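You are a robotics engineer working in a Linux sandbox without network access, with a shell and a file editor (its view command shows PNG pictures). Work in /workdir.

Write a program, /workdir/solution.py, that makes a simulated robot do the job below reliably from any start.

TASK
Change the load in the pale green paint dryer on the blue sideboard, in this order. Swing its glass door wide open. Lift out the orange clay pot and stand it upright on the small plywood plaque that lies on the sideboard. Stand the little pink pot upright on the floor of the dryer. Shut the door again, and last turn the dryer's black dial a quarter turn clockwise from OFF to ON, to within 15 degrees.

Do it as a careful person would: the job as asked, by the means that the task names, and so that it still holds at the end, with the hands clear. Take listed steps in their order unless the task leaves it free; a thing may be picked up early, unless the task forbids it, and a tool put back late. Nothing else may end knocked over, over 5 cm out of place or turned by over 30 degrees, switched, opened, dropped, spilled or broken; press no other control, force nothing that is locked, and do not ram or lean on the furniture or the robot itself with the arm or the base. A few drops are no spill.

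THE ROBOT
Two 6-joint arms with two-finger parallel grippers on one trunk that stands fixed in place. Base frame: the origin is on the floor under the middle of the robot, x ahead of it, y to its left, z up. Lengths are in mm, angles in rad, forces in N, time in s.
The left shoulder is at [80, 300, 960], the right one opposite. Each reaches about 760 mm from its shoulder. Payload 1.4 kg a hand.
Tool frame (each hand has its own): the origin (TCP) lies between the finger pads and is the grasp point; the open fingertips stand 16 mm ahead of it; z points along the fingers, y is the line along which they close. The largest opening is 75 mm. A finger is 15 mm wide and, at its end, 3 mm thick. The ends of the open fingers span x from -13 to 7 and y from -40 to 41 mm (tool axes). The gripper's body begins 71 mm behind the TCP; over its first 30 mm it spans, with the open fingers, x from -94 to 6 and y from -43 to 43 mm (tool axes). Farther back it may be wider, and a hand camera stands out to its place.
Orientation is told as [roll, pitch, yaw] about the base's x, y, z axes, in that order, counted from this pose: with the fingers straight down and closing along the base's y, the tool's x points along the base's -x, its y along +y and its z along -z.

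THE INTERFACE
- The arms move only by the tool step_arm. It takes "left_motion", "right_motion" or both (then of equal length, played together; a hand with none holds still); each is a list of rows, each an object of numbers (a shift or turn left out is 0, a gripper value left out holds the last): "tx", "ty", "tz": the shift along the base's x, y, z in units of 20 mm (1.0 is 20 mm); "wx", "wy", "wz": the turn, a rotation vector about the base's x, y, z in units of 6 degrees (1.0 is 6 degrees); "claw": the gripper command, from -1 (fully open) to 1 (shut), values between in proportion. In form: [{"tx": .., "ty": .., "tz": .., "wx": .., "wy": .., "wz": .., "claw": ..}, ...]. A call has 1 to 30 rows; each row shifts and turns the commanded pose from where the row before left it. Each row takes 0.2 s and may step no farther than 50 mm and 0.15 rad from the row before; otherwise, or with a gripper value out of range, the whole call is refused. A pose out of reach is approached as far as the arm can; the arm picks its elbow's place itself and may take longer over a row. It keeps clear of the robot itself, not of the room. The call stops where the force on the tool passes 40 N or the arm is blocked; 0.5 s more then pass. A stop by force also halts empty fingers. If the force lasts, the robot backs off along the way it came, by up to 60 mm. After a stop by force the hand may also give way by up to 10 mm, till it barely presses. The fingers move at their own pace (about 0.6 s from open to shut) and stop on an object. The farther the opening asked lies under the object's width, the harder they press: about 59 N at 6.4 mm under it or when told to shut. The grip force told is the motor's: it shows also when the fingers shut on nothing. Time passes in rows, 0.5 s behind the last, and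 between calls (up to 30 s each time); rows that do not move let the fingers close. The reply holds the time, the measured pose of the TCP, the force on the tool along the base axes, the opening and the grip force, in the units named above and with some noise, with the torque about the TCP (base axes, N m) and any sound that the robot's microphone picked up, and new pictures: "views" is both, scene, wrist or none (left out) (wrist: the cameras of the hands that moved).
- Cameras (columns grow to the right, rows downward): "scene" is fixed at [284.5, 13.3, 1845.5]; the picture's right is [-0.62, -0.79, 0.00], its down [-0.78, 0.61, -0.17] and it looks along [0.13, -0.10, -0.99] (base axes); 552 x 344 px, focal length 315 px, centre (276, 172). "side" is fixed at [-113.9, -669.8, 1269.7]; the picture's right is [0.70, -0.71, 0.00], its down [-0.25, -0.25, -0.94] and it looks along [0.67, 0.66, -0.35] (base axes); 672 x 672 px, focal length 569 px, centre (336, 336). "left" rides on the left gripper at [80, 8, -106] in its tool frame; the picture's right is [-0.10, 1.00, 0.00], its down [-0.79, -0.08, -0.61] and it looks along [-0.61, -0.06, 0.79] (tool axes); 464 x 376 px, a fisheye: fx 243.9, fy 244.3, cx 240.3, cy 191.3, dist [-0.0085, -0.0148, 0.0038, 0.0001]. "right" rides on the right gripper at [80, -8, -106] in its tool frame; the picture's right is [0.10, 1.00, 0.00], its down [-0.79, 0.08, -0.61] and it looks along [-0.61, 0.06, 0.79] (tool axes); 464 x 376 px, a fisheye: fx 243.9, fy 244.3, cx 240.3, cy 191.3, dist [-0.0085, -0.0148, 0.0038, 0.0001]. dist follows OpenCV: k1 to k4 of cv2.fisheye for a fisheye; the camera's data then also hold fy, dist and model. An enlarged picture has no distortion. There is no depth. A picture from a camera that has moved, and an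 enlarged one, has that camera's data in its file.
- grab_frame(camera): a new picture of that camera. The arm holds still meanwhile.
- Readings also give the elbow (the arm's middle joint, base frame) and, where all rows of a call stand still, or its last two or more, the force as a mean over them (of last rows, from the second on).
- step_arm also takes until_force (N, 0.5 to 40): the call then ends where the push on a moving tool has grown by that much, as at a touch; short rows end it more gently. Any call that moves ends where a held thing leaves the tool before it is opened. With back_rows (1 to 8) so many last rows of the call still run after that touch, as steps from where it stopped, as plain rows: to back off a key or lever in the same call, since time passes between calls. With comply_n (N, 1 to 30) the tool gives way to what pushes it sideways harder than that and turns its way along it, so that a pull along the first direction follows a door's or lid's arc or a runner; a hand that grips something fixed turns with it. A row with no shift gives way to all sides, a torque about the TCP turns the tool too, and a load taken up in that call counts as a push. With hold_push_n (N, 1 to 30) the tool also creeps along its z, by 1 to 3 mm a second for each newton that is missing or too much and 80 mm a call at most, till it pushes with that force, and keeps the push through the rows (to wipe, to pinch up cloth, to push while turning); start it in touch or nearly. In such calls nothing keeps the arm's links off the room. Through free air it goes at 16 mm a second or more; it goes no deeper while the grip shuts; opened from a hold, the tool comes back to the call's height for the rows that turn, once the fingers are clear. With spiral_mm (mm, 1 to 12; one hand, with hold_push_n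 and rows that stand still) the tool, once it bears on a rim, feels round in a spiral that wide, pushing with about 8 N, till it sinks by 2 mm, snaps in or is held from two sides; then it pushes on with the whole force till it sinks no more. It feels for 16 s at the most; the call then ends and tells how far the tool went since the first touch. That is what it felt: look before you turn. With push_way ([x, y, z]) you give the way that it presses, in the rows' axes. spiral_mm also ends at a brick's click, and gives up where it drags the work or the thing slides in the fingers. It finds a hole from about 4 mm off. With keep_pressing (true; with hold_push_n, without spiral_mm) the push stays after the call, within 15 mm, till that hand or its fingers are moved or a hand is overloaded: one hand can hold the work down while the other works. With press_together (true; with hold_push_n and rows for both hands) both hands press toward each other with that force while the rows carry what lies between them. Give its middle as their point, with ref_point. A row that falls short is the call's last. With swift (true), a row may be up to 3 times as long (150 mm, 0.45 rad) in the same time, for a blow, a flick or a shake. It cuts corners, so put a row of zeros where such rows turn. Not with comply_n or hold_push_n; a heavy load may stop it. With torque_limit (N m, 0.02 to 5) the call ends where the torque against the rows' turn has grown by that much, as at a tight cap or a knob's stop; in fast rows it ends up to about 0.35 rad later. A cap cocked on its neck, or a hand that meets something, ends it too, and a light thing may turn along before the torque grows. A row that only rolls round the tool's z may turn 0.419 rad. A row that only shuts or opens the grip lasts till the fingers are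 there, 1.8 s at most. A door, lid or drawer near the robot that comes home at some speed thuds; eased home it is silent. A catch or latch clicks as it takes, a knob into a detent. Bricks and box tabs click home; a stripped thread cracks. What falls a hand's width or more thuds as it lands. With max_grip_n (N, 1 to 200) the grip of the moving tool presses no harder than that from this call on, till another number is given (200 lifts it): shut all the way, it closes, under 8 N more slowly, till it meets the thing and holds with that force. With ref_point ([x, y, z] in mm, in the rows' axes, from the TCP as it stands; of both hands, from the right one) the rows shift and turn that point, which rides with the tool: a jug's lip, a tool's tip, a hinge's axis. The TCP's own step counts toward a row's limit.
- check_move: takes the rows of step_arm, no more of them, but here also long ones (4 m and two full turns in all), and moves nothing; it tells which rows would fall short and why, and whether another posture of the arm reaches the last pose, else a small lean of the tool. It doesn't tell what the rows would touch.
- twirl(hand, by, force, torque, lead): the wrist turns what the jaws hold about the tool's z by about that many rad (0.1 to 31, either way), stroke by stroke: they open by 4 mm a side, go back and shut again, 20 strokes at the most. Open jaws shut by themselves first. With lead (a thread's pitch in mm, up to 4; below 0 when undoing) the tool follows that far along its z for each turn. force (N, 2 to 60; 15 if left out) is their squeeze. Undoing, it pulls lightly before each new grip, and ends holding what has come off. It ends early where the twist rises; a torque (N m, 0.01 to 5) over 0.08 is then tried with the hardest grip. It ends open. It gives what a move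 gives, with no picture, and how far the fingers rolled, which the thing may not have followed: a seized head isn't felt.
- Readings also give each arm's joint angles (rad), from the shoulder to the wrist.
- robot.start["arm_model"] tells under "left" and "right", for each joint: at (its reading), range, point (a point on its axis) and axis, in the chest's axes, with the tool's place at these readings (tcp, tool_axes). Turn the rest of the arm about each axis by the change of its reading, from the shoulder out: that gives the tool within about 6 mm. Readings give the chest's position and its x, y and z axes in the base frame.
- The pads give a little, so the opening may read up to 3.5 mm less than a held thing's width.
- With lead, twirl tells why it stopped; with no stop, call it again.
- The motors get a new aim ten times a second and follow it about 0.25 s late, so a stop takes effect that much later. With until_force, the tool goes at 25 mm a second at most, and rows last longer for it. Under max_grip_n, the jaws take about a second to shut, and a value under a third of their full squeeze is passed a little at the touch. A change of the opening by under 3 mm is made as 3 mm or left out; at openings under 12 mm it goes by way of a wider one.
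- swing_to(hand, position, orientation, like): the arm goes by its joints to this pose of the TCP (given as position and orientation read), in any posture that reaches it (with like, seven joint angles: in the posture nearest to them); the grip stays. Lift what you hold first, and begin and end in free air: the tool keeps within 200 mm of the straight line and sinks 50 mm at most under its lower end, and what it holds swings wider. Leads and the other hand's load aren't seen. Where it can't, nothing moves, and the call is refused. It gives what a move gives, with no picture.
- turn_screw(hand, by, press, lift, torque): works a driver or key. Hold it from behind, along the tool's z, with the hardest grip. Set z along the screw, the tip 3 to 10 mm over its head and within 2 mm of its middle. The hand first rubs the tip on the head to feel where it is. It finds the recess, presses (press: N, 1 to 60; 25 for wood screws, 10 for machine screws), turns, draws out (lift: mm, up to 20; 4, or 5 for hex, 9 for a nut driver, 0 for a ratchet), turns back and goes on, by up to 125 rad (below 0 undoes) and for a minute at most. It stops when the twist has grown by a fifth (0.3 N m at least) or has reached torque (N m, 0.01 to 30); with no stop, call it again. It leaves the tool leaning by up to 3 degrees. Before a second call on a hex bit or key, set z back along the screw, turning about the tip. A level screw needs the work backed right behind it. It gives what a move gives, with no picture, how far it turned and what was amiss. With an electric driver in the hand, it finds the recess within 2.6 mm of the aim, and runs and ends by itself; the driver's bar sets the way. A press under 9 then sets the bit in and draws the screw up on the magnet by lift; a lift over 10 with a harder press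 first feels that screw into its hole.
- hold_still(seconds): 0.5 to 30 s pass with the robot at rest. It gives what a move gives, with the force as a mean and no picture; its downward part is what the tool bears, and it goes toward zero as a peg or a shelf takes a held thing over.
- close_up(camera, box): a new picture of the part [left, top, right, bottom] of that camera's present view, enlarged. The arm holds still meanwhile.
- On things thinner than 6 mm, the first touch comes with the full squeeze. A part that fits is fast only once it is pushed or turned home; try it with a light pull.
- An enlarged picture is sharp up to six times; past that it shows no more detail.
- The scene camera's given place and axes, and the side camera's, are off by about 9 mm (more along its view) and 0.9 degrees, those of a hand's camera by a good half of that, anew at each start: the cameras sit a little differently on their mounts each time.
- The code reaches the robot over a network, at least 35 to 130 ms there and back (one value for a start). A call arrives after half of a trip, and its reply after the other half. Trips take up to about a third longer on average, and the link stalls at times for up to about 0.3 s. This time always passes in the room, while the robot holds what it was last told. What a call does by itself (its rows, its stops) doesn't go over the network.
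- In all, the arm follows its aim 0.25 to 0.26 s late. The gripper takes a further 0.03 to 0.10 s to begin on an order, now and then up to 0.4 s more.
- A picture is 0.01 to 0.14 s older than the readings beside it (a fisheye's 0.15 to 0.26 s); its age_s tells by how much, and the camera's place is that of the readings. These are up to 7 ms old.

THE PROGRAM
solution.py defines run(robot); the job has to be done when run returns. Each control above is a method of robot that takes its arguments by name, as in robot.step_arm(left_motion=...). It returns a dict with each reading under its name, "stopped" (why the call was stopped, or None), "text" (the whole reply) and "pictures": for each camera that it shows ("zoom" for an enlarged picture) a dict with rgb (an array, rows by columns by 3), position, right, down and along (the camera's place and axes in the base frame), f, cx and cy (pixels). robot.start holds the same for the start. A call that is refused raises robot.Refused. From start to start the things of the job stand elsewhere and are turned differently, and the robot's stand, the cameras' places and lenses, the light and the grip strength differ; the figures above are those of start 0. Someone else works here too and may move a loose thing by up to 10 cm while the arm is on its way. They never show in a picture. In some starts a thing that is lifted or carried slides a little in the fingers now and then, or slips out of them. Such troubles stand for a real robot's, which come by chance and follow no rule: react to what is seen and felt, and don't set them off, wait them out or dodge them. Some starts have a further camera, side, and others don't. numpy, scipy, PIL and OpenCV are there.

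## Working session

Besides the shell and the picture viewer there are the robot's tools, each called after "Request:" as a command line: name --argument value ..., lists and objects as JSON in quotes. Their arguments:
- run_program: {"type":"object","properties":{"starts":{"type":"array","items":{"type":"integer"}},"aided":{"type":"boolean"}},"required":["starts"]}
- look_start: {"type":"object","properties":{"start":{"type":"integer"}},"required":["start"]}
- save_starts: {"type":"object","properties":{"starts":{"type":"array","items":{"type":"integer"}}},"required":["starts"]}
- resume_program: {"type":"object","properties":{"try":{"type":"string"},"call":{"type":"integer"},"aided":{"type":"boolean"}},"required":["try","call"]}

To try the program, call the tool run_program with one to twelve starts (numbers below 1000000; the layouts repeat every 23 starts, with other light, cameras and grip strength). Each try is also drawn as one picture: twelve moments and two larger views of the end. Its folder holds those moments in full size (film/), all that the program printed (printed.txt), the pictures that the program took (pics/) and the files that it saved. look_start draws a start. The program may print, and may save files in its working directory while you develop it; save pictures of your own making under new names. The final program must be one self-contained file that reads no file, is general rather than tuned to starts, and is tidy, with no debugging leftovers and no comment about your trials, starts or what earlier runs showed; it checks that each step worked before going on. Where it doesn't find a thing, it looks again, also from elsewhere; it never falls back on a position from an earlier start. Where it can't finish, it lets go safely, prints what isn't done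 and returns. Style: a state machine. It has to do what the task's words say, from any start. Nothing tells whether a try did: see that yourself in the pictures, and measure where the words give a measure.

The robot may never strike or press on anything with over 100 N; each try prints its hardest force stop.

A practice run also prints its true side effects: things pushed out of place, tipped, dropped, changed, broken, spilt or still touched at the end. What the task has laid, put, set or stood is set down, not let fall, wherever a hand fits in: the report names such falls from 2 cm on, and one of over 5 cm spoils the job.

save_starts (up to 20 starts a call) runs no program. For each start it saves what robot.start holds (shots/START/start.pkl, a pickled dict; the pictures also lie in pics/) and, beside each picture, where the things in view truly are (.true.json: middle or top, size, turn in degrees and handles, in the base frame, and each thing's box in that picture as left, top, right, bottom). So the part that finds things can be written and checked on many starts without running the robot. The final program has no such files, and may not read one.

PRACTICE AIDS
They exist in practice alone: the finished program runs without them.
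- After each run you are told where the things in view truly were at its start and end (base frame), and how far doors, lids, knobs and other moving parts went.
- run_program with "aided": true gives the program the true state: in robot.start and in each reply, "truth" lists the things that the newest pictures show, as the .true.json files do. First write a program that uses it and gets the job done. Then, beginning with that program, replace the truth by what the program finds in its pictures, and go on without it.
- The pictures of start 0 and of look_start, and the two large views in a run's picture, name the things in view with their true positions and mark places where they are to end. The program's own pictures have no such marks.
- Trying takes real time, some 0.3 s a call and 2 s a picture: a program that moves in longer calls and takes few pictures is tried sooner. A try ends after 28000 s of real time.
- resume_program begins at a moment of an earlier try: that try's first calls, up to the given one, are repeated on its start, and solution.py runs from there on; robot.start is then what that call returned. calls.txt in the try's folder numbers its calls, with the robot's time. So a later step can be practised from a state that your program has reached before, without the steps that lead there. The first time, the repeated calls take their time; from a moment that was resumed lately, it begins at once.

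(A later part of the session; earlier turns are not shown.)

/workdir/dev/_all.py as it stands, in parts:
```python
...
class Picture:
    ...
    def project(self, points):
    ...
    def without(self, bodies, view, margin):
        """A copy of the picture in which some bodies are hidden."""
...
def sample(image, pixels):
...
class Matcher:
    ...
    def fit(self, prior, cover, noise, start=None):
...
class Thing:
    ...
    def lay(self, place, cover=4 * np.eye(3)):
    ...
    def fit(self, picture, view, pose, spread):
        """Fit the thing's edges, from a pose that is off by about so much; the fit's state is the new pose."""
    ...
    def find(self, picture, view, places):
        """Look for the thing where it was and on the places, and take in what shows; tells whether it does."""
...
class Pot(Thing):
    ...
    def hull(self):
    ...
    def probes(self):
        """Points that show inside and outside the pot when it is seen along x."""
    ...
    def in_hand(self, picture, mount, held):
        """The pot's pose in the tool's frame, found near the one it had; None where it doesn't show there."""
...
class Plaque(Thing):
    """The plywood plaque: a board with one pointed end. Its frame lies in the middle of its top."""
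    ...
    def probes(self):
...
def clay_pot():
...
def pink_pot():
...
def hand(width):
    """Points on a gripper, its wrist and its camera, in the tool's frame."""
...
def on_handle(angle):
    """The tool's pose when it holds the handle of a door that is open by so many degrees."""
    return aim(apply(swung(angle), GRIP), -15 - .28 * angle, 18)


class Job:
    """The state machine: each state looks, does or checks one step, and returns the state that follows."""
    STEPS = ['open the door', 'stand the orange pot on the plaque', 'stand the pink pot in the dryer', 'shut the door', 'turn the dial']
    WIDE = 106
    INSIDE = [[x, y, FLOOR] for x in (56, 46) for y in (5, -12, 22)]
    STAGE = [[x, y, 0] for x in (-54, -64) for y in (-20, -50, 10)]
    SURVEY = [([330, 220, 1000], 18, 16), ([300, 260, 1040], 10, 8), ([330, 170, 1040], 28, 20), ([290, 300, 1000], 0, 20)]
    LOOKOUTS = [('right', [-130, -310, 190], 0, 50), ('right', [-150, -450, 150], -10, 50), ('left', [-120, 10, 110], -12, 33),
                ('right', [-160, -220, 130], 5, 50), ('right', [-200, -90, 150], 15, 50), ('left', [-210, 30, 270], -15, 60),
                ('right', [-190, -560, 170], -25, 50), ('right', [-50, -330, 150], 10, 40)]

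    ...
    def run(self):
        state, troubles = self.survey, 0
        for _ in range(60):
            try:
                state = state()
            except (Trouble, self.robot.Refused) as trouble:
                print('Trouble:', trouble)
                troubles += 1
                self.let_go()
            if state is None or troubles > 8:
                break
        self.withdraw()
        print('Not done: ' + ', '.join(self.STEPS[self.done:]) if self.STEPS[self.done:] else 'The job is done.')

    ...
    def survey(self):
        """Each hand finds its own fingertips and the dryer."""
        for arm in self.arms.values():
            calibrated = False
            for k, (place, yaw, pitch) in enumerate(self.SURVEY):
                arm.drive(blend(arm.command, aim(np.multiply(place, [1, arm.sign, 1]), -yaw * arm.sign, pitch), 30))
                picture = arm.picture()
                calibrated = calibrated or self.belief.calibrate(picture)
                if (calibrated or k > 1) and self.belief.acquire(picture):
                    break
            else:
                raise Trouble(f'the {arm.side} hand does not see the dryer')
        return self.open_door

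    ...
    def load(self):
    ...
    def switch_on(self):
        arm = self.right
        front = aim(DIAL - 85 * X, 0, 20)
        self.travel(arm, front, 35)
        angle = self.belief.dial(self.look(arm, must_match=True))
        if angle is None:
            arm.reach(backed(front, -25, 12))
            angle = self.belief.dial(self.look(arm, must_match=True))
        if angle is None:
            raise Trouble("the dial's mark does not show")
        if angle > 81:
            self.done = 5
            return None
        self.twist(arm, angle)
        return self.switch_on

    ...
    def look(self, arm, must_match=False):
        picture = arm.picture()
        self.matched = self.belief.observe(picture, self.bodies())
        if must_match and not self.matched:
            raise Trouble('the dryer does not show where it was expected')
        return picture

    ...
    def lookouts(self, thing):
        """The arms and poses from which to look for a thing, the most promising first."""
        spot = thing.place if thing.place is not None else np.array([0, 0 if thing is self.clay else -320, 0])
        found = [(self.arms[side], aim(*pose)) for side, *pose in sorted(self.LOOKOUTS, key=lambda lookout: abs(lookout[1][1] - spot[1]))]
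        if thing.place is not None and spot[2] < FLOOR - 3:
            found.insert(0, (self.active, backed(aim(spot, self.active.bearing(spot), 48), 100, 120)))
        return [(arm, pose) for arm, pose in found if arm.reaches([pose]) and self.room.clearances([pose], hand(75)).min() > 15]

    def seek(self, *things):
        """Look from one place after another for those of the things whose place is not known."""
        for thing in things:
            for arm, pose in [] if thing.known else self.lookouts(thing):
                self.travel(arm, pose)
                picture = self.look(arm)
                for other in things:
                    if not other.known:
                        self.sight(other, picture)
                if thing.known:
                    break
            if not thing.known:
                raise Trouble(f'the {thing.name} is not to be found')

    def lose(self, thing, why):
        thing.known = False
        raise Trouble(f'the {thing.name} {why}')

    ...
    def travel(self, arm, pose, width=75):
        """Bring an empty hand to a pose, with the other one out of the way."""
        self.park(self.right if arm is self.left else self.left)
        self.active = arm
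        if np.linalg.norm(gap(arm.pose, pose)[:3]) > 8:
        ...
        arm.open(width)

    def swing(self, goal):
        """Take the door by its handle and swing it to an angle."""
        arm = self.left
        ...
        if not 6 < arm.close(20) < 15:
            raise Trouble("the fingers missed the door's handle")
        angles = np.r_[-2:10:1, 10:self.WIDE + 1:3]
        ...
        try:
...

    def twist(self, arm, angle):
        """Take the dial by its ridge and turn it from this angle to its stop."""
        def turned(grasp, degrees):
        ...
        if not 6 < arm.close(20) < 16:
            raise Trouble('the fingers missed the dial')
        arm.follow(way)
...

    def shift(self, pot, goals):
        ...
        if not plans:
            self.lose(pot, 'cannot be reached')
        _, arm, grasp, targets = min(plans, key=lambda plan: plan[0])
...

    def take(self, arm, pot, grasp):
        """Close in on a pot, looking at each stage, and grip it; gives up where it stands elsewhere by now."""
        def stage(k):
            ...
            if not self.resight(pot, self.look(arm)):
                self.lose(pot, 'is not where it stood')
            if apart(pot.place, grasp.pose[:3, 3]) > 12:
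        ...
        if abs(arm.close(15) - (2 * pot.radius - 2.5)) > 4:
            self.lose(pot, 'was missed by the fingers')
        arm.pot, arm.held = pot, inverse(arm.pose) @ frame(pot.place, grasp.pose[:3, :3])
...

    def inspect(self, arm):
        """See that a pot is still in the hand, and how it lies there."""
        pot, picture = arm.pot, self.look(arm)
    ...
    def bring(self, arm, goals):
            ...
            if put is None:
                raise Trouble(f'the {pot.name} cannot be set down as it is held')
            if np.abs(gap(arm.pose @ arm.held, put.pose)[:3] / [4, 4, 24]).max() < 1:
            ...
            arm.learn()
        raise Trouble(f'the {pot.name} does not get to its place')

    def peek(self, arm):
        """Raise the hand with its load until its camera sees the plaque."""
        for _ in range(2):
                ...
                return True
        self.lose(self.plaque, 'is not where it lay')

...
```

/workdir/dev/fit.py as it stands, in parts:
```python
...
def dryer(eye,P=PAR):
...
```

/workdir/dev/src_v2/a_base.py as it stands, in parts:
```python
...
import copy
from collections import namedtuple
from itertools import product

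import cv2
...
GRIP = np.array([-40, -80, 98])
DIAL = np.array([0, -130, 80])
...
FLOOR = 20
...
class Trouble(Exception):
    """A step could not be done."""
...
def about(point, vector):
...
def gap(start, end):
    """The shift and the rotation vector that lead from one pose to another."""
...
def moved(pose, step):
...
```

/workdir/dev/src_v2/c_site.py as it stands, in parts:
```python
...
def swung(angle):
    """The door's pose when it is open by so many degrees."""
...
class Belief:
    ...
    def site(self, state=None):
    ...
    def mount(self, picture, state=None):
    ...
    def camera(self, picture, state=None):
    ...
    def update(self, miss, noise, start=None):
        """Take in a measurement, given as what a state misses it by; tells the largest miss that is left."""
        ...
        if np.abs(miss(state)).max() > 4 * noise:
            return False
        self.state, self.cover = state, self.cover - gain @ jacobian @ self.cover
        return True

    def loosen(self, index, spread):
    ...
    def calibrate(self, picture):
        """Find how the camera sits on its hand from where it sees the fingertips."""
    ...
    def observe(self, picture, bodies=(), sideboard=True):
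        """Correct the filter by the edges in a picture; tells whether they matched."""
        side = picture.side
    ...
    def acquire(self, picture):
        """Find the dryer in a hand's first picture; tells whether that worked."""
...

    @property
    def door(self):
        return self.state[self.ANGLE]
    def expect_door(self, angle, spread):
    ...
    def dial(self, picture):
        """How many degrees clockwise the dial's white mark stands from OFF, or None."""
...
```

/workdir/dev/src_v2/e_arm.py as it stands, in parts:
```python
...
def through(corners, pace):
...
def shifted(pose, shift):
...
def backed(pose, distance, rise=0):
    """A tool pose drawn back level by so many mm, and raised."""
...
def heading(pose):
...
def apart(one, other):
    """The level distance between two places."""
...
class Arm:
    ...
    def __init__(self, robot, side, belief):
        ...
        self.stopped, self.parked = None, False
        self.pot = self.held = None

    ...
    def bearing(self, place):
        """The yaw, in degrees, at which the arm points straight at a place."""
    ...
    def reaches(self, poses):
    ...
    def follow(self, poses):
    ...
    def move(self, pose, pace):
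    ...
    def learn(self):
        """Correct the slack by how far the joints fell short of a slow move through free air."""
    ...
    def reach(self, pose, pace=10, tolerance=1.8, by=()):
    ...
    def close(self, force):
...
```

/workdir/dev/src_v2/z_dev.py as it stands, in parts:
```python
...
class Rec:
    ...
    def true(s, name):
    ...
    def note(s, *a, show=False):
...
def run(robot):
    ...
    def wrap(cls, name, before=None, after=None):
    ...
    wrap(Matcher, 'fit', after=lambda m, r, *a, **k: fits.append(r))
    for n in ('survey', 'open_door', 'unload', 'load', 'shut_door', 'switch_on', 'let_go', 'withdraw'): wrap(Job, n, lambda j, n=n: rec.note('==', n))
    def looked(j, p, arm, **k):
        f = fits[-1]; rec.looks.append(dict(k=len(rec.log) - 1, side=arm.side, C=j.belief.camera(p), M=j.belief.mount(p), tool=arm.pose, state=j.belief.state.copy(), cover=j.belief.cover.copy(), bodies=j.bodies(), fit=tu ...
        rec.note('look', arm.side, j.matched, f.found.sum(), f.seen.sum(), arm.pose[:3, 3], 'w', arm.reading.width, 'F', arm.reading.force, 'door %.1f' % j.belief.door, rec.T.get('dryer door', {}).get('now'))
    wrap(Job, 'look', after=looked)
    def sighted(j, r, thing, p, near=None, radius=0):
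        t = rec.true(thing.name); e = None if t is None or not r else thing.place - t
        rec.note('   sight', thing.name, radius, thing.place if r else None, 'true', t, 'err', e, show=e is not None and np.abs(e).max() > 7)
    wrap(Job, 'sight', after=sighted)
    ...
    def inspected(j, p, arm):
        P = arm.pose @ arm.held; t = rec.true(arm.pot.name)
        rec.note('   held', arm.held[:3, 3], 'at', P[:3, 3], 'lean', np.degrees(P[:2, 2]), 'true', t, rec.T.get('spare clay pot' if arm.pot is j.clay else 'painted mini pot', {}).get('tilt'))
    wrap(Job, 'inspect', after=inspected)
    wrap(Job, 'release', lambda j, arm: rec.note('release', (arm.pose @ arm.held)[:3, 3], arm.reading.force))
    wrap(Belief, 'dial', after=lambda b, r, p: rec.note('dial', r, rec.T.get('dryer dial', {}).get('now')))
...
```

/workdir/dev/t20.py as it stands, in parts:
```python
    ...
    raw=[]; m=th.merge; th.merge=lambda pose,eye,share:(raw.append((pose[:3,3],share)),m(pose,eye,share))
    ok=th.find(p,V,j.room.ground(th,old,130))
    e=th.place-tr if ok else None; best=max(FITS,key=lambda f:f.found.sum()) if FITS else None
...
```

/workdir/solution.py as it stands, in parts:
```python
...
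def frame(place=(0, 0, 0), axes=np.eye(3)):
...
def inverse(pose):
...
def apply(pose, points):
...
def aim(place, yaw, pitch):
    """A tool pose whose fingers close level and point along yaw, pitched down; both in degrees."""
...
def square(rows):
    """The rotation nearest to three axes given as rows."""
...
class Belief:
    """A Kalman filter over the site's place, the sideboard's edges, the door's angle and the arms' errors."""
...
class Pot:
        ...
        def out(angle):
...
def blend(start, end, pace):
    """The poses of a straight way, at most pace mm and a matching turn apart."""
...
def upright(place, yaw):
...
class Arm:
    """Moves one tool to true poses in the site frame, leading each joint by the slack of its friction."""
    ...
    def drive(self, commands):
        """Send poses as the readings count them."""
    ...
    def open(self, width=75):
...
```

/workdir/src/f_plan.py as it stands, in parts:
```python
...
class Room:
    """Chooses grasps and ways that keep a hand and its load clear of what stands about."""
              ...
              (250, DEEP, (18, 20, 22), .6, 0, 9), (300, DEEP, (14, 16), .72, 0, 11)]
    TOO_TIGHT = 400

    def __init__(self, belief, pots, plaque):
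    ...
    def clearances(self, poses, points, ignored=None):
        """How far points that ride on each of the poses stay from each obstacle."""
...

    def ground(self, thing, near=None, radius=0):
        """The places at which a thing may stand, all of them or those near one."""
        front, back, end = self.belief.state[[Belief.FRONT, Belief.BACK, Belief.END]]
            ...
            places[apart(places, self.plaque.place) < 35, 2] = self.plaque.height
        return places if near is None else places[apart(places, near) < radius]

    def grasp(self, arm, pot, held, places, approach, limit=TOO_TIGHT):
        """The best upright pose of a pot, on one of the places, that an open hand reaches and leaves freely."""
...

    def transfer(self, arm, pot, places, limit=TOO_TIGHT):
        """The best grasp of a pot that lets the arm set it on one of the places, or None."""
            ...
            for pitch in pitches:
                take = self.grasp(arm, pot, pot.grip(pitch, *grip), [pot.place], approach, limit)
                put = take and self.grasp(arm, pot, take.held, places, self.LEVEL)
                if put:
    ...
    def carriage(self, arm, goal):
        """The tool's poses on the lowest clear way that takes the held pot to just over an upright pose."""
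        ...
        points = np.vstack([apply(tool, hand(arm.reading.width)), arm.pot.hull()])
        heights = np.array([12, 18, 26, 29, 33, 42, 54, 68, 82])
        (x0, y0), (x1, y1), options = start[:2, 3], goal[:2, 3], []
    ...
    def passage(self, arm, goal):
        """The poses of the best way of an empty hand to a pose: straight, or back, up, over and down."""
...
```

```bash
cd /workdir; cat dev/x2.py | head -30; cat src/[a-f]_*.py > solution.py; cat >> solution.py <<'EOF'

import pickle
def run(robot):
    b = Belief(robot.start); R = Arm(robot, 'right', b); out = []
    cam = robot.start['pictures']['side']; C = frame(cam['position'], square([cam['right'], cam['down'], cam['along']]))
    for place, yaw, pitch, roll in (([330, -260, 1060], 45, 20, 0), ([330, -260, 1060], -45, 0, 0), ([330, -260, 1100], -45, 0, -70), ([330, -260, 1060], -60, 60, 0)):
        pose = aim(place, yaw, pitch) @ upright([0, 0, 0], roll)
        try: R.drive(blend(R.command, pose, 30))
        except Trouble as t: print(t)
        p = apply(inverse(C), apply(R.reading.pose, [-30, 0, -80])); u = p[:2] / p[2] * cam['f'] + [cam['cx'], cam['cy']]
        r = robot.close_up(camera='side', box=[int(u[0] - 130), int(u[1] - 130), int(u[0] + 130), int(u[1] + 130)])
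        out.append((R.reading.pose, r['pictures']['zoom']))
    pickle.dump(out, open('hand.pkl', 'wb'))
EOF
```

```text
def run(robot):
    rec=Rec(robot)
    try: test(rec)
    except Trouble as e: print('TROUBLE',e)
    finally: rec.save()
def test(robot):
    B=Belief(robot.start); L,R=Arm(robot,'left',B),Arm(robot,'right',B)
    T={t['name']:t for t in robot.start['truth']}; O=np.array(T['dryer dial']['pivot'])+[0,130,-80]
    def true(n): t=T[n]; return np.r_[np.array(t['centre'][:2])-O[:2],t['foot_top_z'][0]-800]
    def look(a,tag,show=None):
        robot.tag=tag; p=a.picture(); b=a.pose; ok=B.observe(p); g=gap(b,a.pose); robot.tag=''
        T.update({t['name']:t for t in robot.last['truth']})
        if show or not ok: print(tag,ok,p.fit.found.sum(),p.fit.seen.sum(),'at',a.pose[:3,3],'w',a.reading.width,'F',a.reading.force,(true(show),T[show]['tilt']) if show else '')
    for a,sg in((L,1),(R,-1)):
        a.drive(blend(a.command,aim([330,220*sg,1000],-18*sg,16),30)); robot.tag='survey'; p=a.picture(); robot.tag=''
        B.calibrate(p),B.spot(p),B.observe(p,False) if sg>0 else '',B.observe(p)
    L.open(45)
    L.move(aim([-150,-30,140],-15,25)); look(L,'near')
    def arc(a): return aim(apply(swung(a),GRIP),-15-a*.28,18)
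    G=arc(0)
    L.move(backed(G,45)); look(L,'pre')
    L.reach(G); L.close(20)
    L.follow([arc(a) for a in np.r_[1:10,10:107:3]]); B.state[7]=104; B.loosen(7,3.); look(L,'arc')
    L.open(45); L.move(backed(arc(105),50),12); look(L,'back')
    L.move(shifted(L.pose,[0,0,170])); L.open(); L.move(aim([-130,20,270],-12,35))
    L.move(aim([-110,30,100],-12,30)); look(L,'front')
    def pick(a,n,yaw,pitch,h,back,up):
        G=aim(true(n)+[0,0,h],yaw,pitch); a.move(shifted(backed(G,back),[0,0,up])); look(a,'pre '+n,n)
        G=aim(true(n)+[0,0,h],yaw,pitch); a.reach(shifted(backed(G,50),[0,0,up/2])); look(a,'pre2 '+n)
        G=aim(true(n)+[0,0,h],yaw,pitch); a.reach(G,8); look(a,'at '+n,n); a.close(15); a.reach(shifted(G,[0,0,8]),4); look(a,'held '+n,n)
```

Request:
run_program --starts '[0]' --aided true

```text
start 0: the program ran to its end; ended at 13 s after 8 calls; force stops 0; side effects: none; picture: runs/013_start0/film.png
truly, at the start (base frame, mm): dryer door middle [632.0, 4.0, 906.0], turned to 0.0 degrees (shut 0.0, open 110.0); spare clay pot middle [690.0, 0.0, 848.0], turned 90.0 degrees; spare plaque middle [584.0, -412.0, 803.0], turned -54.0 degrees; painted mini pot middle [608.0, -244.0, 820.0], turned 17.0 degrees; dryer dial middle [631.0, -130.0, 880.0], turned to 0.0 degrees (shut 0.0, open 90.0)
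truly, at the end (base frame, mm): dryer door middle [632.0, 4.0, 906.0], turned to 0.0 degrees (shut 0.0, open 110.0); spare clay pot middle [690.0, 0.0, 848.0], turned 90.0 degrees; spare plaque middle [584.0, -412.0, 803.0], turned -54.0 degrees; painted mini pot middle [608.0, -244.0, 820.0], turned 17.0 degrees; paint dryer top [710.0, 5.0, 820.0], turned 90.0 degrees; dryer dial middle [631.0, -130.0, 880.0], turned to 0.0 degrees (shut 0.0, open 90.0)
truly, parts that move: dryer door turns from 0 (shut) to 110 (open) degrees: 0 at the start, 0 to 0 on the way, 0 at the end; dryer dial turns from 0 (shut) to 90 (open) degrees: 0 at the start, 0 to 0 on the way, 0 at the end
the right hand was stopped: right hand out of reach, approached as far as the arm can
```

```bash
cd /workdir/dev; cat > t22.py <<'EOF'
from lib import *
out=pickle.load(open('../runs/013_start0/hand.pkl','rb')); ims=[]
for pose,z in out:
    im=z['rgb'][...,::-1].astype(np.float32); im=(255*(im/255)**.55).astype(np.uint8); im=np.ascontiguousarray(im); raw=im.copy()
    C=frame(z['position'],square([z['right'],z['down'],z['along']])); p=apply(inverse(C)@pose,hand(75)); u=p[:,:2]/p[:,2:]*z['f']+[z['cx'],z['cy']]
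    for q in u: cv2.circle(im,tuple(q.astype(int)),1,(0,255,0),-1)
    ims.append((cv2.resize(raw,(480,480),interpolation=cv2.INTER_AREA),cv2.resize(im,(480,480),interpolation=cv2.INTER_AREA)))
cv2.imwrite('a.png',np.vstack([np.hstack([i[k] for i in ims]) for k in (0,1)]))
EOF
python t22.py
```

```text
(no output)
```

View /workdir/dev/a.png

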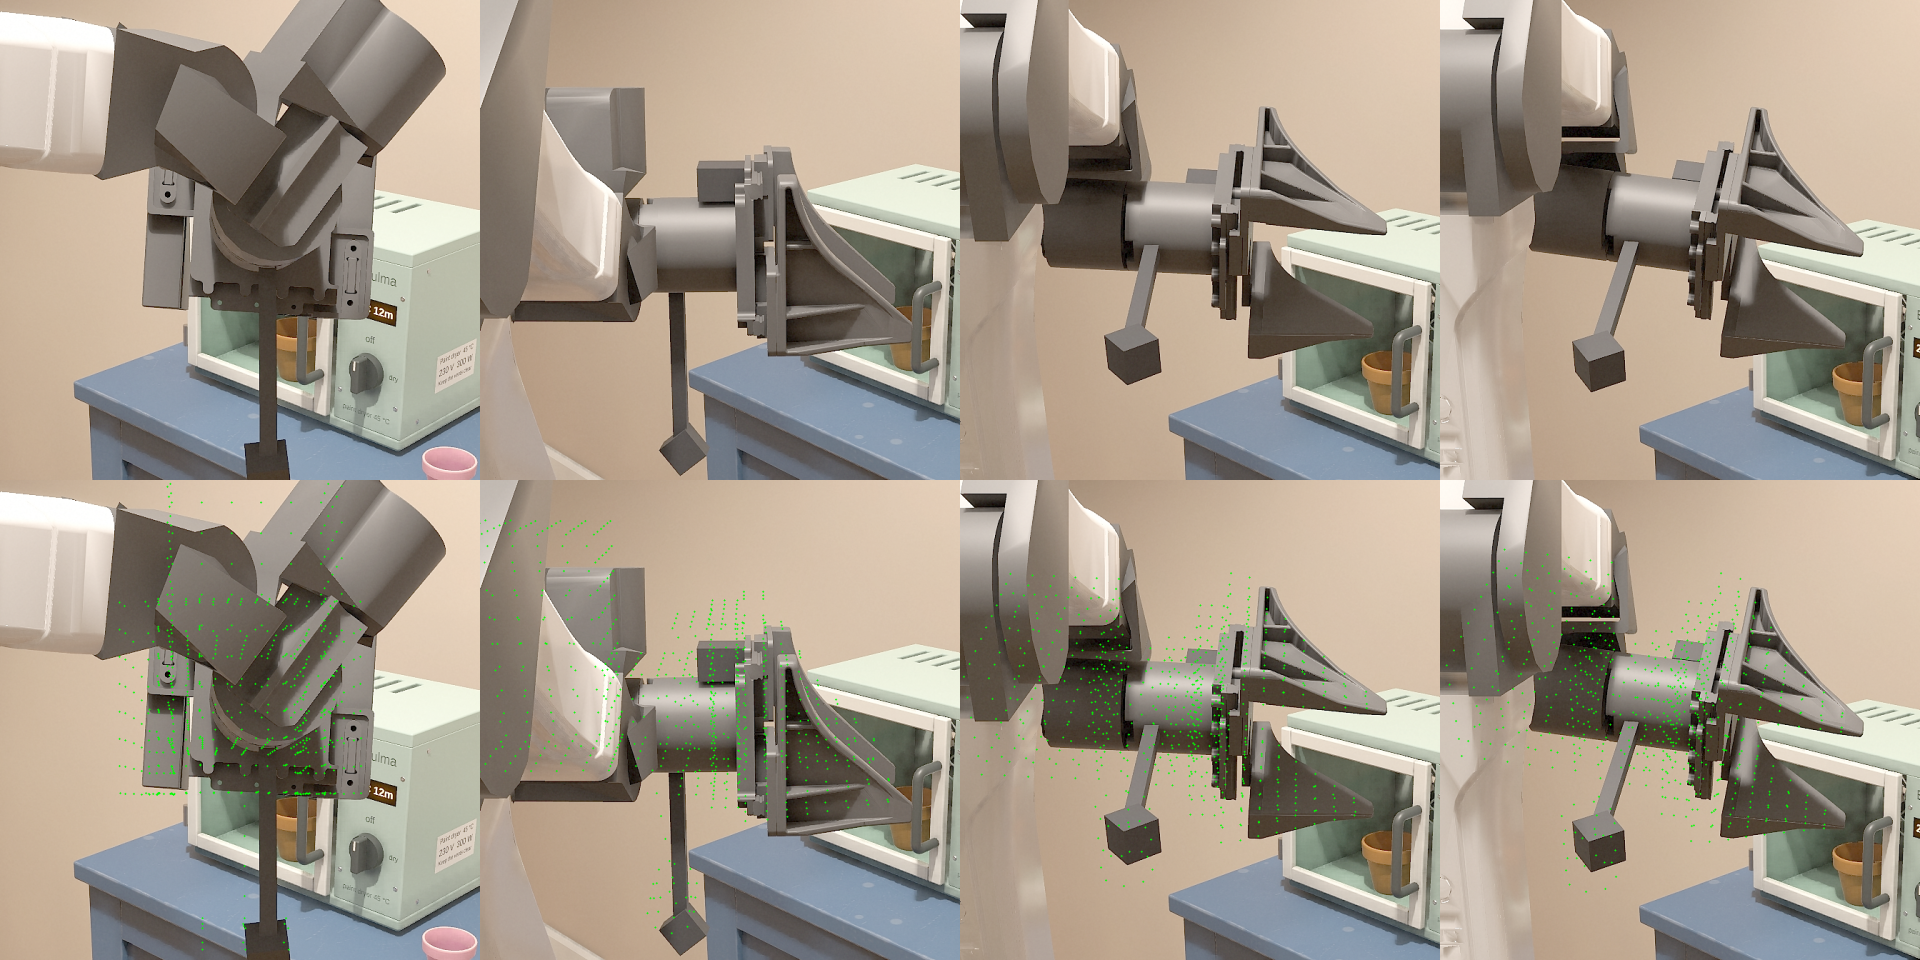

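```bash
cd /workdir; cat > src/g_job.py <<'EOF'
# ---------------------------------------------------------------- the job

def on_handle(angle):
    """The tool's pose when it holds the handle of a door that is open by so many degrees."""
    return aim(apply(swung(angle), GRIP), -15 - .28 * angle, 18)


class Job:
    """The state machine: each state looks, does or checks one step, and returns the state that follows."""
    STEPS = ['open the door', 'stand the orange pot on the plaque', 'stand the pink pot in the dryer', 'shut the door', 'turn the dial']
    WIDE = 106
    INSIDE = [[x, y, FLOOR] for x in (54, 46, 39) for y in (5, -12, 22)]
    STAGE = [[x, y, 0] for x in (-54, -64) for y in (-20, -50, 10)]
    SURVEY = [([330, 220, 1000], 18, 16), ([300, 260, 1040], 10, 8), ([330, 170, 1040], 28, 20), ([290, 300, 1000], 0, 20)]
    LOOKOUTS = [('right', [-130, -310, 190], 0, 50), ('right', [-150, -450, 150], -10, 50), ('left', [-120, 10, 110], -12, 33),
                ('right', [-160, -220, 130], 5, 50), ('right', [-200, -90, 150], 15, 50), ('left', [-210, 30, 270], -15, 60),
                ('right', [-190, -560, 170], -25, 50), ('right', [-50, -330, 150], 10, 40)]

    def __init__(self, robot):
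        self.robot, self.belief = robot, Belief(robot.start)
        self.arms = {side: Arm(robot, side, self.belief) for side in ('left', 'right')}
        self.left, self.right = self.arms.values()
        self.clay, self.pink, self.plaque = clay_pot(), pink_pot(), Plaque()
        self.room = Room(self.belief, [self.clay, self.pink], self.plaque)
        self.active, self.oriented, self.done = None, False, 0

    def run(self):
        state, troubles = self.survey, 0
        for _ in range(80):
            try:
                state = state()
            except (Trouble, self.robot.Refused) as trouble:
                print('Trouble:', trouble)
                state, troubles = self.recover, troubles + 1
            if state is None or troubles > 10:
                break
        self.withdraw()
        print('Not done: ' + ', '.join(self.STEPS[self.done:]) if self.STEPS[self.done:] else 'The job is done.')

    def next_step(self):
        return [self.open_door, self.unload, self.load, self.shut_door, self.switch_on, None][self.done]

    def advance(self):
        self.done += 1
        return self.next_step()

    # ------------------------------------------------------------ states

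    def survey(self):
        """Each hand finds its own fingertips and the dryer."""
        for arm in self.arms.values() if self.active else ():
            self.park(arm)
        for arm in self.arms.values():
            calibrated = False
            for k, (place, yaw, pitch) in enumerate(self.SURVEY):
                arm.drive(blend(arm.command, aim(np.multiply(place, [1, arm.sign, 1]), -yaw * arm.sign, pitch), 30))
                picture = arm.picture()
                calibrated = calibrated or self.belief.calibrate(picture)
                if self.belief.rediscover(picture) if self.active else (calibrated or k > 1) and self.belief.acquire(picture):
                    break
            else:
                raise Trouble(f'the {arm.side} hand does not see the dryer')
        self.oriented = True
        return self.next_step()

    def open_door(self):
        if self.belief.door > 95:
            return self.advance()
        self.seek(self.pink, self.plaque)
        self.swing(self.WIDE)
        return self.open_door

    def unload(self):
        self.seek(self.clay, self.plaque)
        if apart(self.clay.place, self.plaque.place) < 12:
            return self.advance()
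        self.shift(self.clay, lambda: [self.plaque.place])
        return self.unload

    def load(self):
        self.seek(self.pink)
        if (np.abs(self.pink.place - [80, 5, FLOOR]) < [52, 65, 5]).all():
            return self.advance()
        self.shift(self.pink, lambda: self.INSIDE)
        return self.load

    def shut_door(self):
        if self.belief.door < 2.5:
            return self.advance()
        self.swing(-2)
        return self.shut_door

    def switch_on(self):
        arm = self.right
        front = aim(DIAL - 85 * X, 0, 20)
        self.travel(arm, front, 30)
        angle = self.belief.dial(self.look(arm, must_match=True))
        if angle is None:
            arm.reach(backed(front, -25, 12))
            angle = self.belief.dial(self.look(arm, must_match=True))
        if angle is None:
            raise Trouble("the dial's mark does not show")
        if angle > 81:
            return self.advance()
        self.twist(arm, angle)
        return self.switch_on

    def recover(self):
        """Free the working hand, and take up the first step that is not done."""
        arm = self.active
        if arm and arm.pot:
            with suppress(Trouble, self.robot.Refused):
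                self.bring(arm, lambda: [*self.STAGE, arm.origin])
            self.release(arm)
        elif arm:
            arm.open(75 if 0 < self.done < 3 else 45)
        return self.next_step() if self.oriented else self.survey

    # ------------------------------------------------------------ looking

    def bodies(self, ignored=None):
        poses = {pot: frame(pot.place) for pot in self.room.pots if pot.known}
        poses.update({arm.pot: arm.pose @ arm.held for arm in self.arms.values() if arm.pot})
        return [apply(pose, pot.hull()) for pot, pose in poses.items() if pot is not ignored]

    def look(self, arm, must_match=False):
        picture = arm.picture()
        if not self.belief.observe(picture, self.bodies()) and must_match:
            self.oriented = False
            raise Trouble('the dryer does not show where it was expected')
        return picture

    def sight(self, thing, picture):
        """Find a thing in a picture, near its place if that is known and in view; tells whether it shows."""
        view = inverse(self.belief.camera(picture))
        picture, places = picture.without(self.bodies(thing), view, 3), self.room.ground(thing)
        if thing.known:
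            if sample(picture.free, picture.project(apply(view, thing.place + thing.probes()[0]))[None]).mean() < .5:
                return False
            places = places[apart(places, thing.place) < 130]
        return thing.find(picture, view, places)

    def lookouts(self, thing):
        """The arms and poses from which to look for a thing, the most promising first."""
        spot = thing.place if thing.place is not None else np.array([0, 0 if thing is self.clay else -320, 0])
        found = [(self.arms[side], aim(*pose)) for side, *pose in sorted(self.LOOKOUTS, key=lambda lookout: abs(lookout[1][1] - spot[1]))]
        if thing.place is not None and spot[2] < FLOOR - 3:
            found.insert(0, (self.active, backed(aim(spot, self.active.bearing(spot), 48), 100, 120)))
        return [(arm, pose) for arm, pose in found if arm.reaches([pose]) and self.room.clearances([pose], hand(75)).min() > 15]

    def seek(self, *things):
        """Look from one place after another for those of the things whose place is not known."""
        for thing in things:
            for arm, pose in [] if thing.known else self.lookouts(thing):
                self.travel(arm, pose)
                picture = self.look(arm)
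                for other in things:
                    if not other.known:
                        self.sight(other, picture)
                if thing.known:
                    break
            if not thing.known:
                raise Trouble(f'the {thing.name} is not to be found')

    def lose(self, thing, why):
        thing.known = False
        raise Trouble(f'the {thing.name} {why}')

    # ------------------------------------------------------------ moving

    def park(self, arm):
        if not arm.parked:
            arm.follow(self.room.passage(arm, inverse(self.belief.site()) @ aim([320, 300 * arm.sign, 1080], 0, 35)))
            arm.parked = True

    def travel(self, arm, pose, width=75):
        """Bring an empty hand to a pose, with the other one out of the way."""
        self.park(self.right if arm is self.left else self.left)
        self.active = arm
        if np.linalg.norm(gap(arm.pose, pose)[:3]) > 8:
            arm.follow(self.room.passage(arm, pose))
        arm.open(width)

    def swing(self, goal):
        """Take the door by its handle and swing it to an angle."""
        arm = self.left
        self.travel(arm, backed(on_handle(self.belief.door), 90, 25), 45)
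        self.look(arm, must_match=True)
        arm.reach(backed(on_handle(self.belief.door), 40), tolerance=5)
        self.look(arm, must_match=True)
        start = self.belief.door
        arm.reach(on_handle(start), tolerance=2.5)
        self.oriented = False
        try:
            if not 6 < arm.close(20) < 15:
                raise Trouble("the fingers missed the door's handle")
            angles = np.r_[-2:10:1, 10:self.WIDE + 1:3]
            angles = angles[angles > start] if goal > start else angles[angles < start][::-1]
            arm.follow([on_handle(angle) for angle in [*angles, goal]])
            self.oriented = arm.reading.width > 6
        finally:
            self.belief.expect_door(min(range(111), key=lambda angle: apart(apply(swung(angle), GRIP), arm.pose[:3, 3])), 3)
            arm.open(45)
            arm.move(backed(arm.pose, 55), 10)
        if not self.oriented:
            raise Trouble("the door's handle slipped out of the fingers")
        self.look(arm, must_match=True)

    def twist(self, arm, angle):
        """Take the dial by its ridge and turn it from this angle to its stop."""
        def turned(grasp, degrees):
            return about(DIAL, X * np.radians(degrees)) @ grasp
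        angle = angle if angle > 10 else 0
        for yaw, pitch in product((0, -5, -10, -15), (12, 18)):
            grasp = aim(DIAL + [-30, 0, 1], yaw, pitch)
            way = [turned(grasp, degrees) for degrees in np.linspace(angle, 93, 24)]
            out = [shifted(way[-1], -20 * X), shifted(turned(grasp, 45), -40 * X), aim(DIAL - 85 * X, 0, 20)]
            if arm.reaches([*way, turned(grasp, 98), shifted(out[0], -15 * X)]):
                break
        arm.reach(shifted(way[0], -24 * X), tolerance=3)
        self.look(arm, must_match=True)
        arm.reach(way[0], 6, 1.5)
        if not 6 < arm.close(20) < 16:
            raise Trouble('the fingers missed the dial')
        arm.follow(way)
        arm.open(30)
        arm.follow(through([arm.pose, *out], 12))

    def shift(self, pot, goals):
        """Carry a pot to one of the goals, or else to where a better grasp can be taken."""
        for limit in (Room.TIGHT, Room.TOO_TIGHT):
            plans = []
            for targets, extra in ((goals, 0), (lambda: self.STAGE, 120 if apart(pot.place, self.STAGE[0]) > 35 else 1000)):
                for arm in sorted(self.arms.values(), key=lambda arm: abs(arm.bearing(pot.place))):
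                    grasp = None if any(cost < extra + 150 for cost, *_ in plans) else self.room.transfer(arm, pot, targets(), limit)
                    if grasp:
                        plans.append((grasp.cost + extra, arm, grasp, targets))
            if plans:
                _, arm, grasp, targets = min(plans, key=lambda plan: plan[0])
                if self.take(arm, pot, grasp):
                    self.bring(arm, targets)
                    self.release(arm)
                return
        self.lose(pot, 'cannot be reached')

    def take(self, arm, pot, grasp):
        """Close in on a pot, looking at each stage, and grip it; gives up where it stands elsewhere by now."""
        def stage(k):
            return backed(frame(pot.place, grasp.pose[:3, :3]) @ inverse(grasp.held), *grasp.approach[k])
        self.travel(arm, stage(4), pot.opening)
        for k, tolerance in ((2, 4), (0, 2)):
            if not self.sight(pot, self.look(arm)):
                self.lose(pot, 'is not where it stood')
            if apart(pot.place, grasp.pose[:3, 3]) > 12:
                return False
            arm.reach(stage(k), tolerance=tolerance, by=[stage(k + 1)])
        if abs(arm.close(15) - (2 * pot.radius - 2.5)) > 4:
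            arm.open(pot.opening)
            arm.follow(through([arm.pose, *map(stage, range(1, 5))], 10))
            self.lose(pot, 'was missed by the fingers')
        arm.pot, arm.origin, arm.held = pot, pot.place, inverse(arm.pose) @ frame(pot.place, grasp.pose[:3, :3])
        arm.reach(shifted(arm.pose, 6 * Z), 4, 4)
        return True

    def inspect(self, arm):
        """See that a pot is still in the hand, and how it lies there."""
        pot, picture = arm.pot, self.look(arm)
        pot.lay((arm.pose @ arm.held)[:3, 3])
        if arm.reading.width < pot.radius:
            raise Trouble(f'the {pot.name} slipped out of the fingers')
        held = pot.in_hand(picture, self.belief.mount(picture), arm.held)
        if held is not None:
            arm.held = moved(arm.held, gap(arm.held, held) * [1, 1, 1, 0, 1, 0])
        return picture

    def bring(self, arm, goals):
        """Carry the held pot in short stretches, looking after each, to just over one of the goals."""
        pot, sure = arm.pot, False
        for _ in range(14):
            picture = self.inspect(arm)
            for other in self.room.pots:
                if other is not pot and other.known and apart(other.place, pot.place) < 200:
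                    self.sight(other, picture)
            if apart(goals()[0], self.plaque.place) < 1 and apart(pot.place, self.plaque.place) < 200:
                seen = self.sight(self.plaque, picture)
                if not seen and not sure and apart(pot.place, self.plaque.place) < 75:
                    seen = self.peek(arm)
                sure = apart(pot.place, self.plaque.place) < 75 and (seen or sure)
            put = self.room.grasp(arm, pot, arm.held, goals(), Room.LEVEL, Room.TOO_TIGHT)
            if put is None:
                raise Trouble(f'the {pot.name} cannot be set down as it is held')
            if np.abs(gap(arm.pose @ arm.held, put.pose)[:3] / [4, 4, 24]).max() < 1:
                return
            way = self.room.carriage(arm, put.pose)
            count = len(way) if len(way) < 9 else min(14, len(way) - 5)
            arm.follow(through([arm.pose, *way[:count]], 13))
            arm.learn()
        raise Trouble(f'the {pot.name} does not get to its place')

    def peek(self, arm):
        """Raise the hand with its load until its camera sees the plaque."""
        for _ in range(3):
            arm.move(shifted(arm.pose, 20 * Z), 10)
            if self.sight(self.plaque, self.inspect(arm)):
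                return True
        self.lose(self.plaque, 'is not where it lay')

    def let_go(self, arm):
        """Lower the held pot onto what is under it, and open the hand."""
        pot, foot = arm.pot, arm.pose @ arm.held
        places = self.room.ground(pot)
        ground = places[apart(places, foot[:3, 3]).argmin(), 2]
        with suppress(Trouble, self.robot.Refused):
            for _ in range(3 * (arm.reading.width > pot.radius)):
                arm.move(upright([*foot[:2, 3], ground - 2], heading(foot)) @ inverse(arm.held), 4)
                arm.learn()
                if (arm.pose @ arm.held)[2, 3] < ground + 1.5:
                    break
        pot.lay(np.r_[(arm.pose @ arm.held)[:2, 3], ground])
        arm.pot = None
        arm.open(pot.opening)

    def release(self, arm):
        """Set the held pot down, draw back, and see that it stands."""
        pot = arm.pot
        self.let_go(arm)
        arm.follow(through([backed(arm.pose, *step) for step in Room.LEVEL], 10))
        picture = self.look(arm)
        if not self.sight(pot, picture):
            self.lose(pot, 'does not stand where it left the hand')
        if apart(pot.place, self.plaque.place) < 100:
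            self.plaque.known = self.sight(self.plaque, picture)

    def withdraw(self):
        for arm in self.arms.values() if self.active else ():
            with suppress(Trouble, self.robot.Refused):
                if arm.pot:
                    self.let_go(arm)
                self.park(arm)


def run(robot):
    Job(robot).run()
EOF
python - <<'EOF'
p='/workdir/src/a_base.py'; s=open(p).read()
s=s.replace("from collections import namedtuple\n","from collections import namedtuple\nfrom contextlib import suppress\n")
open(p,'w').write(s)
p='/workdir/src/e_arm.py'; s=open(p).read()
s=s.replace("self.pot = self.held = None","self.pot = self.held = self.origin = None")
open(p,'w').write(s)
p='/workdir/src/f_plan.py'; s=open(p).read()
s=s.replace("    TOO_TIGHT = 400\n","    TIGHT, TOO_TIGHT = 400, 1300\n")
s=s.replace("approach, limit=TOO_TIGHT)","approach, limit)").replace("places, limit=TOO_TIGHT)","places, limit)").replace("places, self.LEVEL)","places, self.LEVEL, self.TIGHT)")
s=s.replace('''    def ground(self, thing, near=None, radius=0):
        """The places at which a thing may stand, all of them or those near one."""''','''    def ground(self, thing):
        """The places at which a thing may stand."""''')
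s=s.replace("        return places if near is None else places[apart(places, near) < radius]\n","        return places\n")
s=s.replace("heights = np.array([12, 18, 26, 29, 33, 42, 54, 68, 82])","heights = np.array([12, 18, 24, 26, 29, 33, 42, 54, 68, 82])")
open(p,'w').write(s)
p='/workdir/src/c_site.py'; s=open(p).read()
s=s.replace('''"""Correct the filter by the edges in a picture; tells whether they matched."""''','''"""Correct the filter by the edges in a picture; tells how many samples matched, or 0 if too few did."""''')
s=s.replace('''            return False
        self.state, self.cover = fit.state, (fit.cover + fit.cover.T) / 2
        return True
''','''            return 0
        self.state, self.cover = fit.state, (fit.cover + fit.cover.T) / 2
        return fit.found.sum()
''')
s=s.replace('''    @property
    def door(self):''','''    def rediscover(self, picture):
        """Find the dryer again near its place, with its door at any angle; tells whether that worked."""
        trials = []
        for angle in range(0, 111, 5):
            trial = copy.deepcopy(self)
            trial.expect_door(angle, 3)
            trial.loosen(self.SITE, np.array([12, 12, 3, .03]))
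            trials.append((trial.observe(picture), trial))
        matches, best = max(trials, key=lambda trial: trial[0])
        if matches:
            self.state, self.cover, self.joints = best.state, best.cover, best.joints
        return matches > 0

    @property
    def door(self):''')
open(p,'w').write(s)

p='/workdir/src/z_dev.py'; s=open(p).read()
s=s.replace("'switch_on', 'let_go', 'withdraw')","'switch_on', 'recover', 'withdraw')")
s=s.replace("rec.note('look', arm.side, j.matched,","rec.note('look', arm.side,")
s=s.replace("def sighted(j, r, thing, p, near=None, radius=0):","def sighted(j, r, thing, p):").replace("thing.name, radius, thing.place","thing.name, thing.place")
s=s.replace("wrap(Job, 'release', lambda j, arm: rec.note('release', (arm.pose @ arm.held)[:3, 3], arm.reading.force))","wrap(Job, 'let_go', lambda j, arm: rec.note('let_go', (arm.pose @ arm.held)[:3, 3], arm.reading.force))\n    wrap(Job, 'peek', lambda j, arm: rec.note('peek'))")
s=s.replace('''    def looked(j, p, arm, **k):
''','''    last = {}
    def looked(j, p, arm, **k):
        for th in (j.clay, j.pink, j.plaque):
            t = rec.true(th.name)
            if t is None: continue
            if th in last and apart(t, last[th]) > 4 and not (last.get('held') is th or arm.pot is th): rec.note('MOVED', th.name, last[th], t, 'hand', arm.pose[:3, 3], show=True)
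            last[th] = t
        last['held'] = arm.pot
''')
s=s.replace('''        P = arm.pose @ arm.held; t = rec.true(arm.pot.name)
''','''        P = arm.pose @ arm.held; t = rec.true(arm.pot.name)
        if last.get('origin') is arm.origin and (np.linalg.norm(gap(last['h'], arm.held)[:3]) > 4 or t is not None and np.linalg.norm(t - P[:3, 3]) > 6): rec.note('SLID', arm.pot.name, gap(last['h'], arm.held) * [1, 1, 1, 57, 57, 57], 'err', t is not None and P[:3, 3] - t, show=True)
        last['origin'], last['h'] = arm.origin, arm.held
''')
open(p,'w').write(s)
EOF
dev/mk.sh; sed -i 's/r.transfer(\([LR]\),j.\(clay\|pink\),\([A-Za-z.]*\))/r.transfer(\1,j.\2,\3,400)/g' dev/t16.py; sed -i 's/j.room.ground(th,old,130)/(lambda g:g[apart(g,old)<130])(j.room.ground(th))/' dev/t20.py
```

```text
(no output)
```

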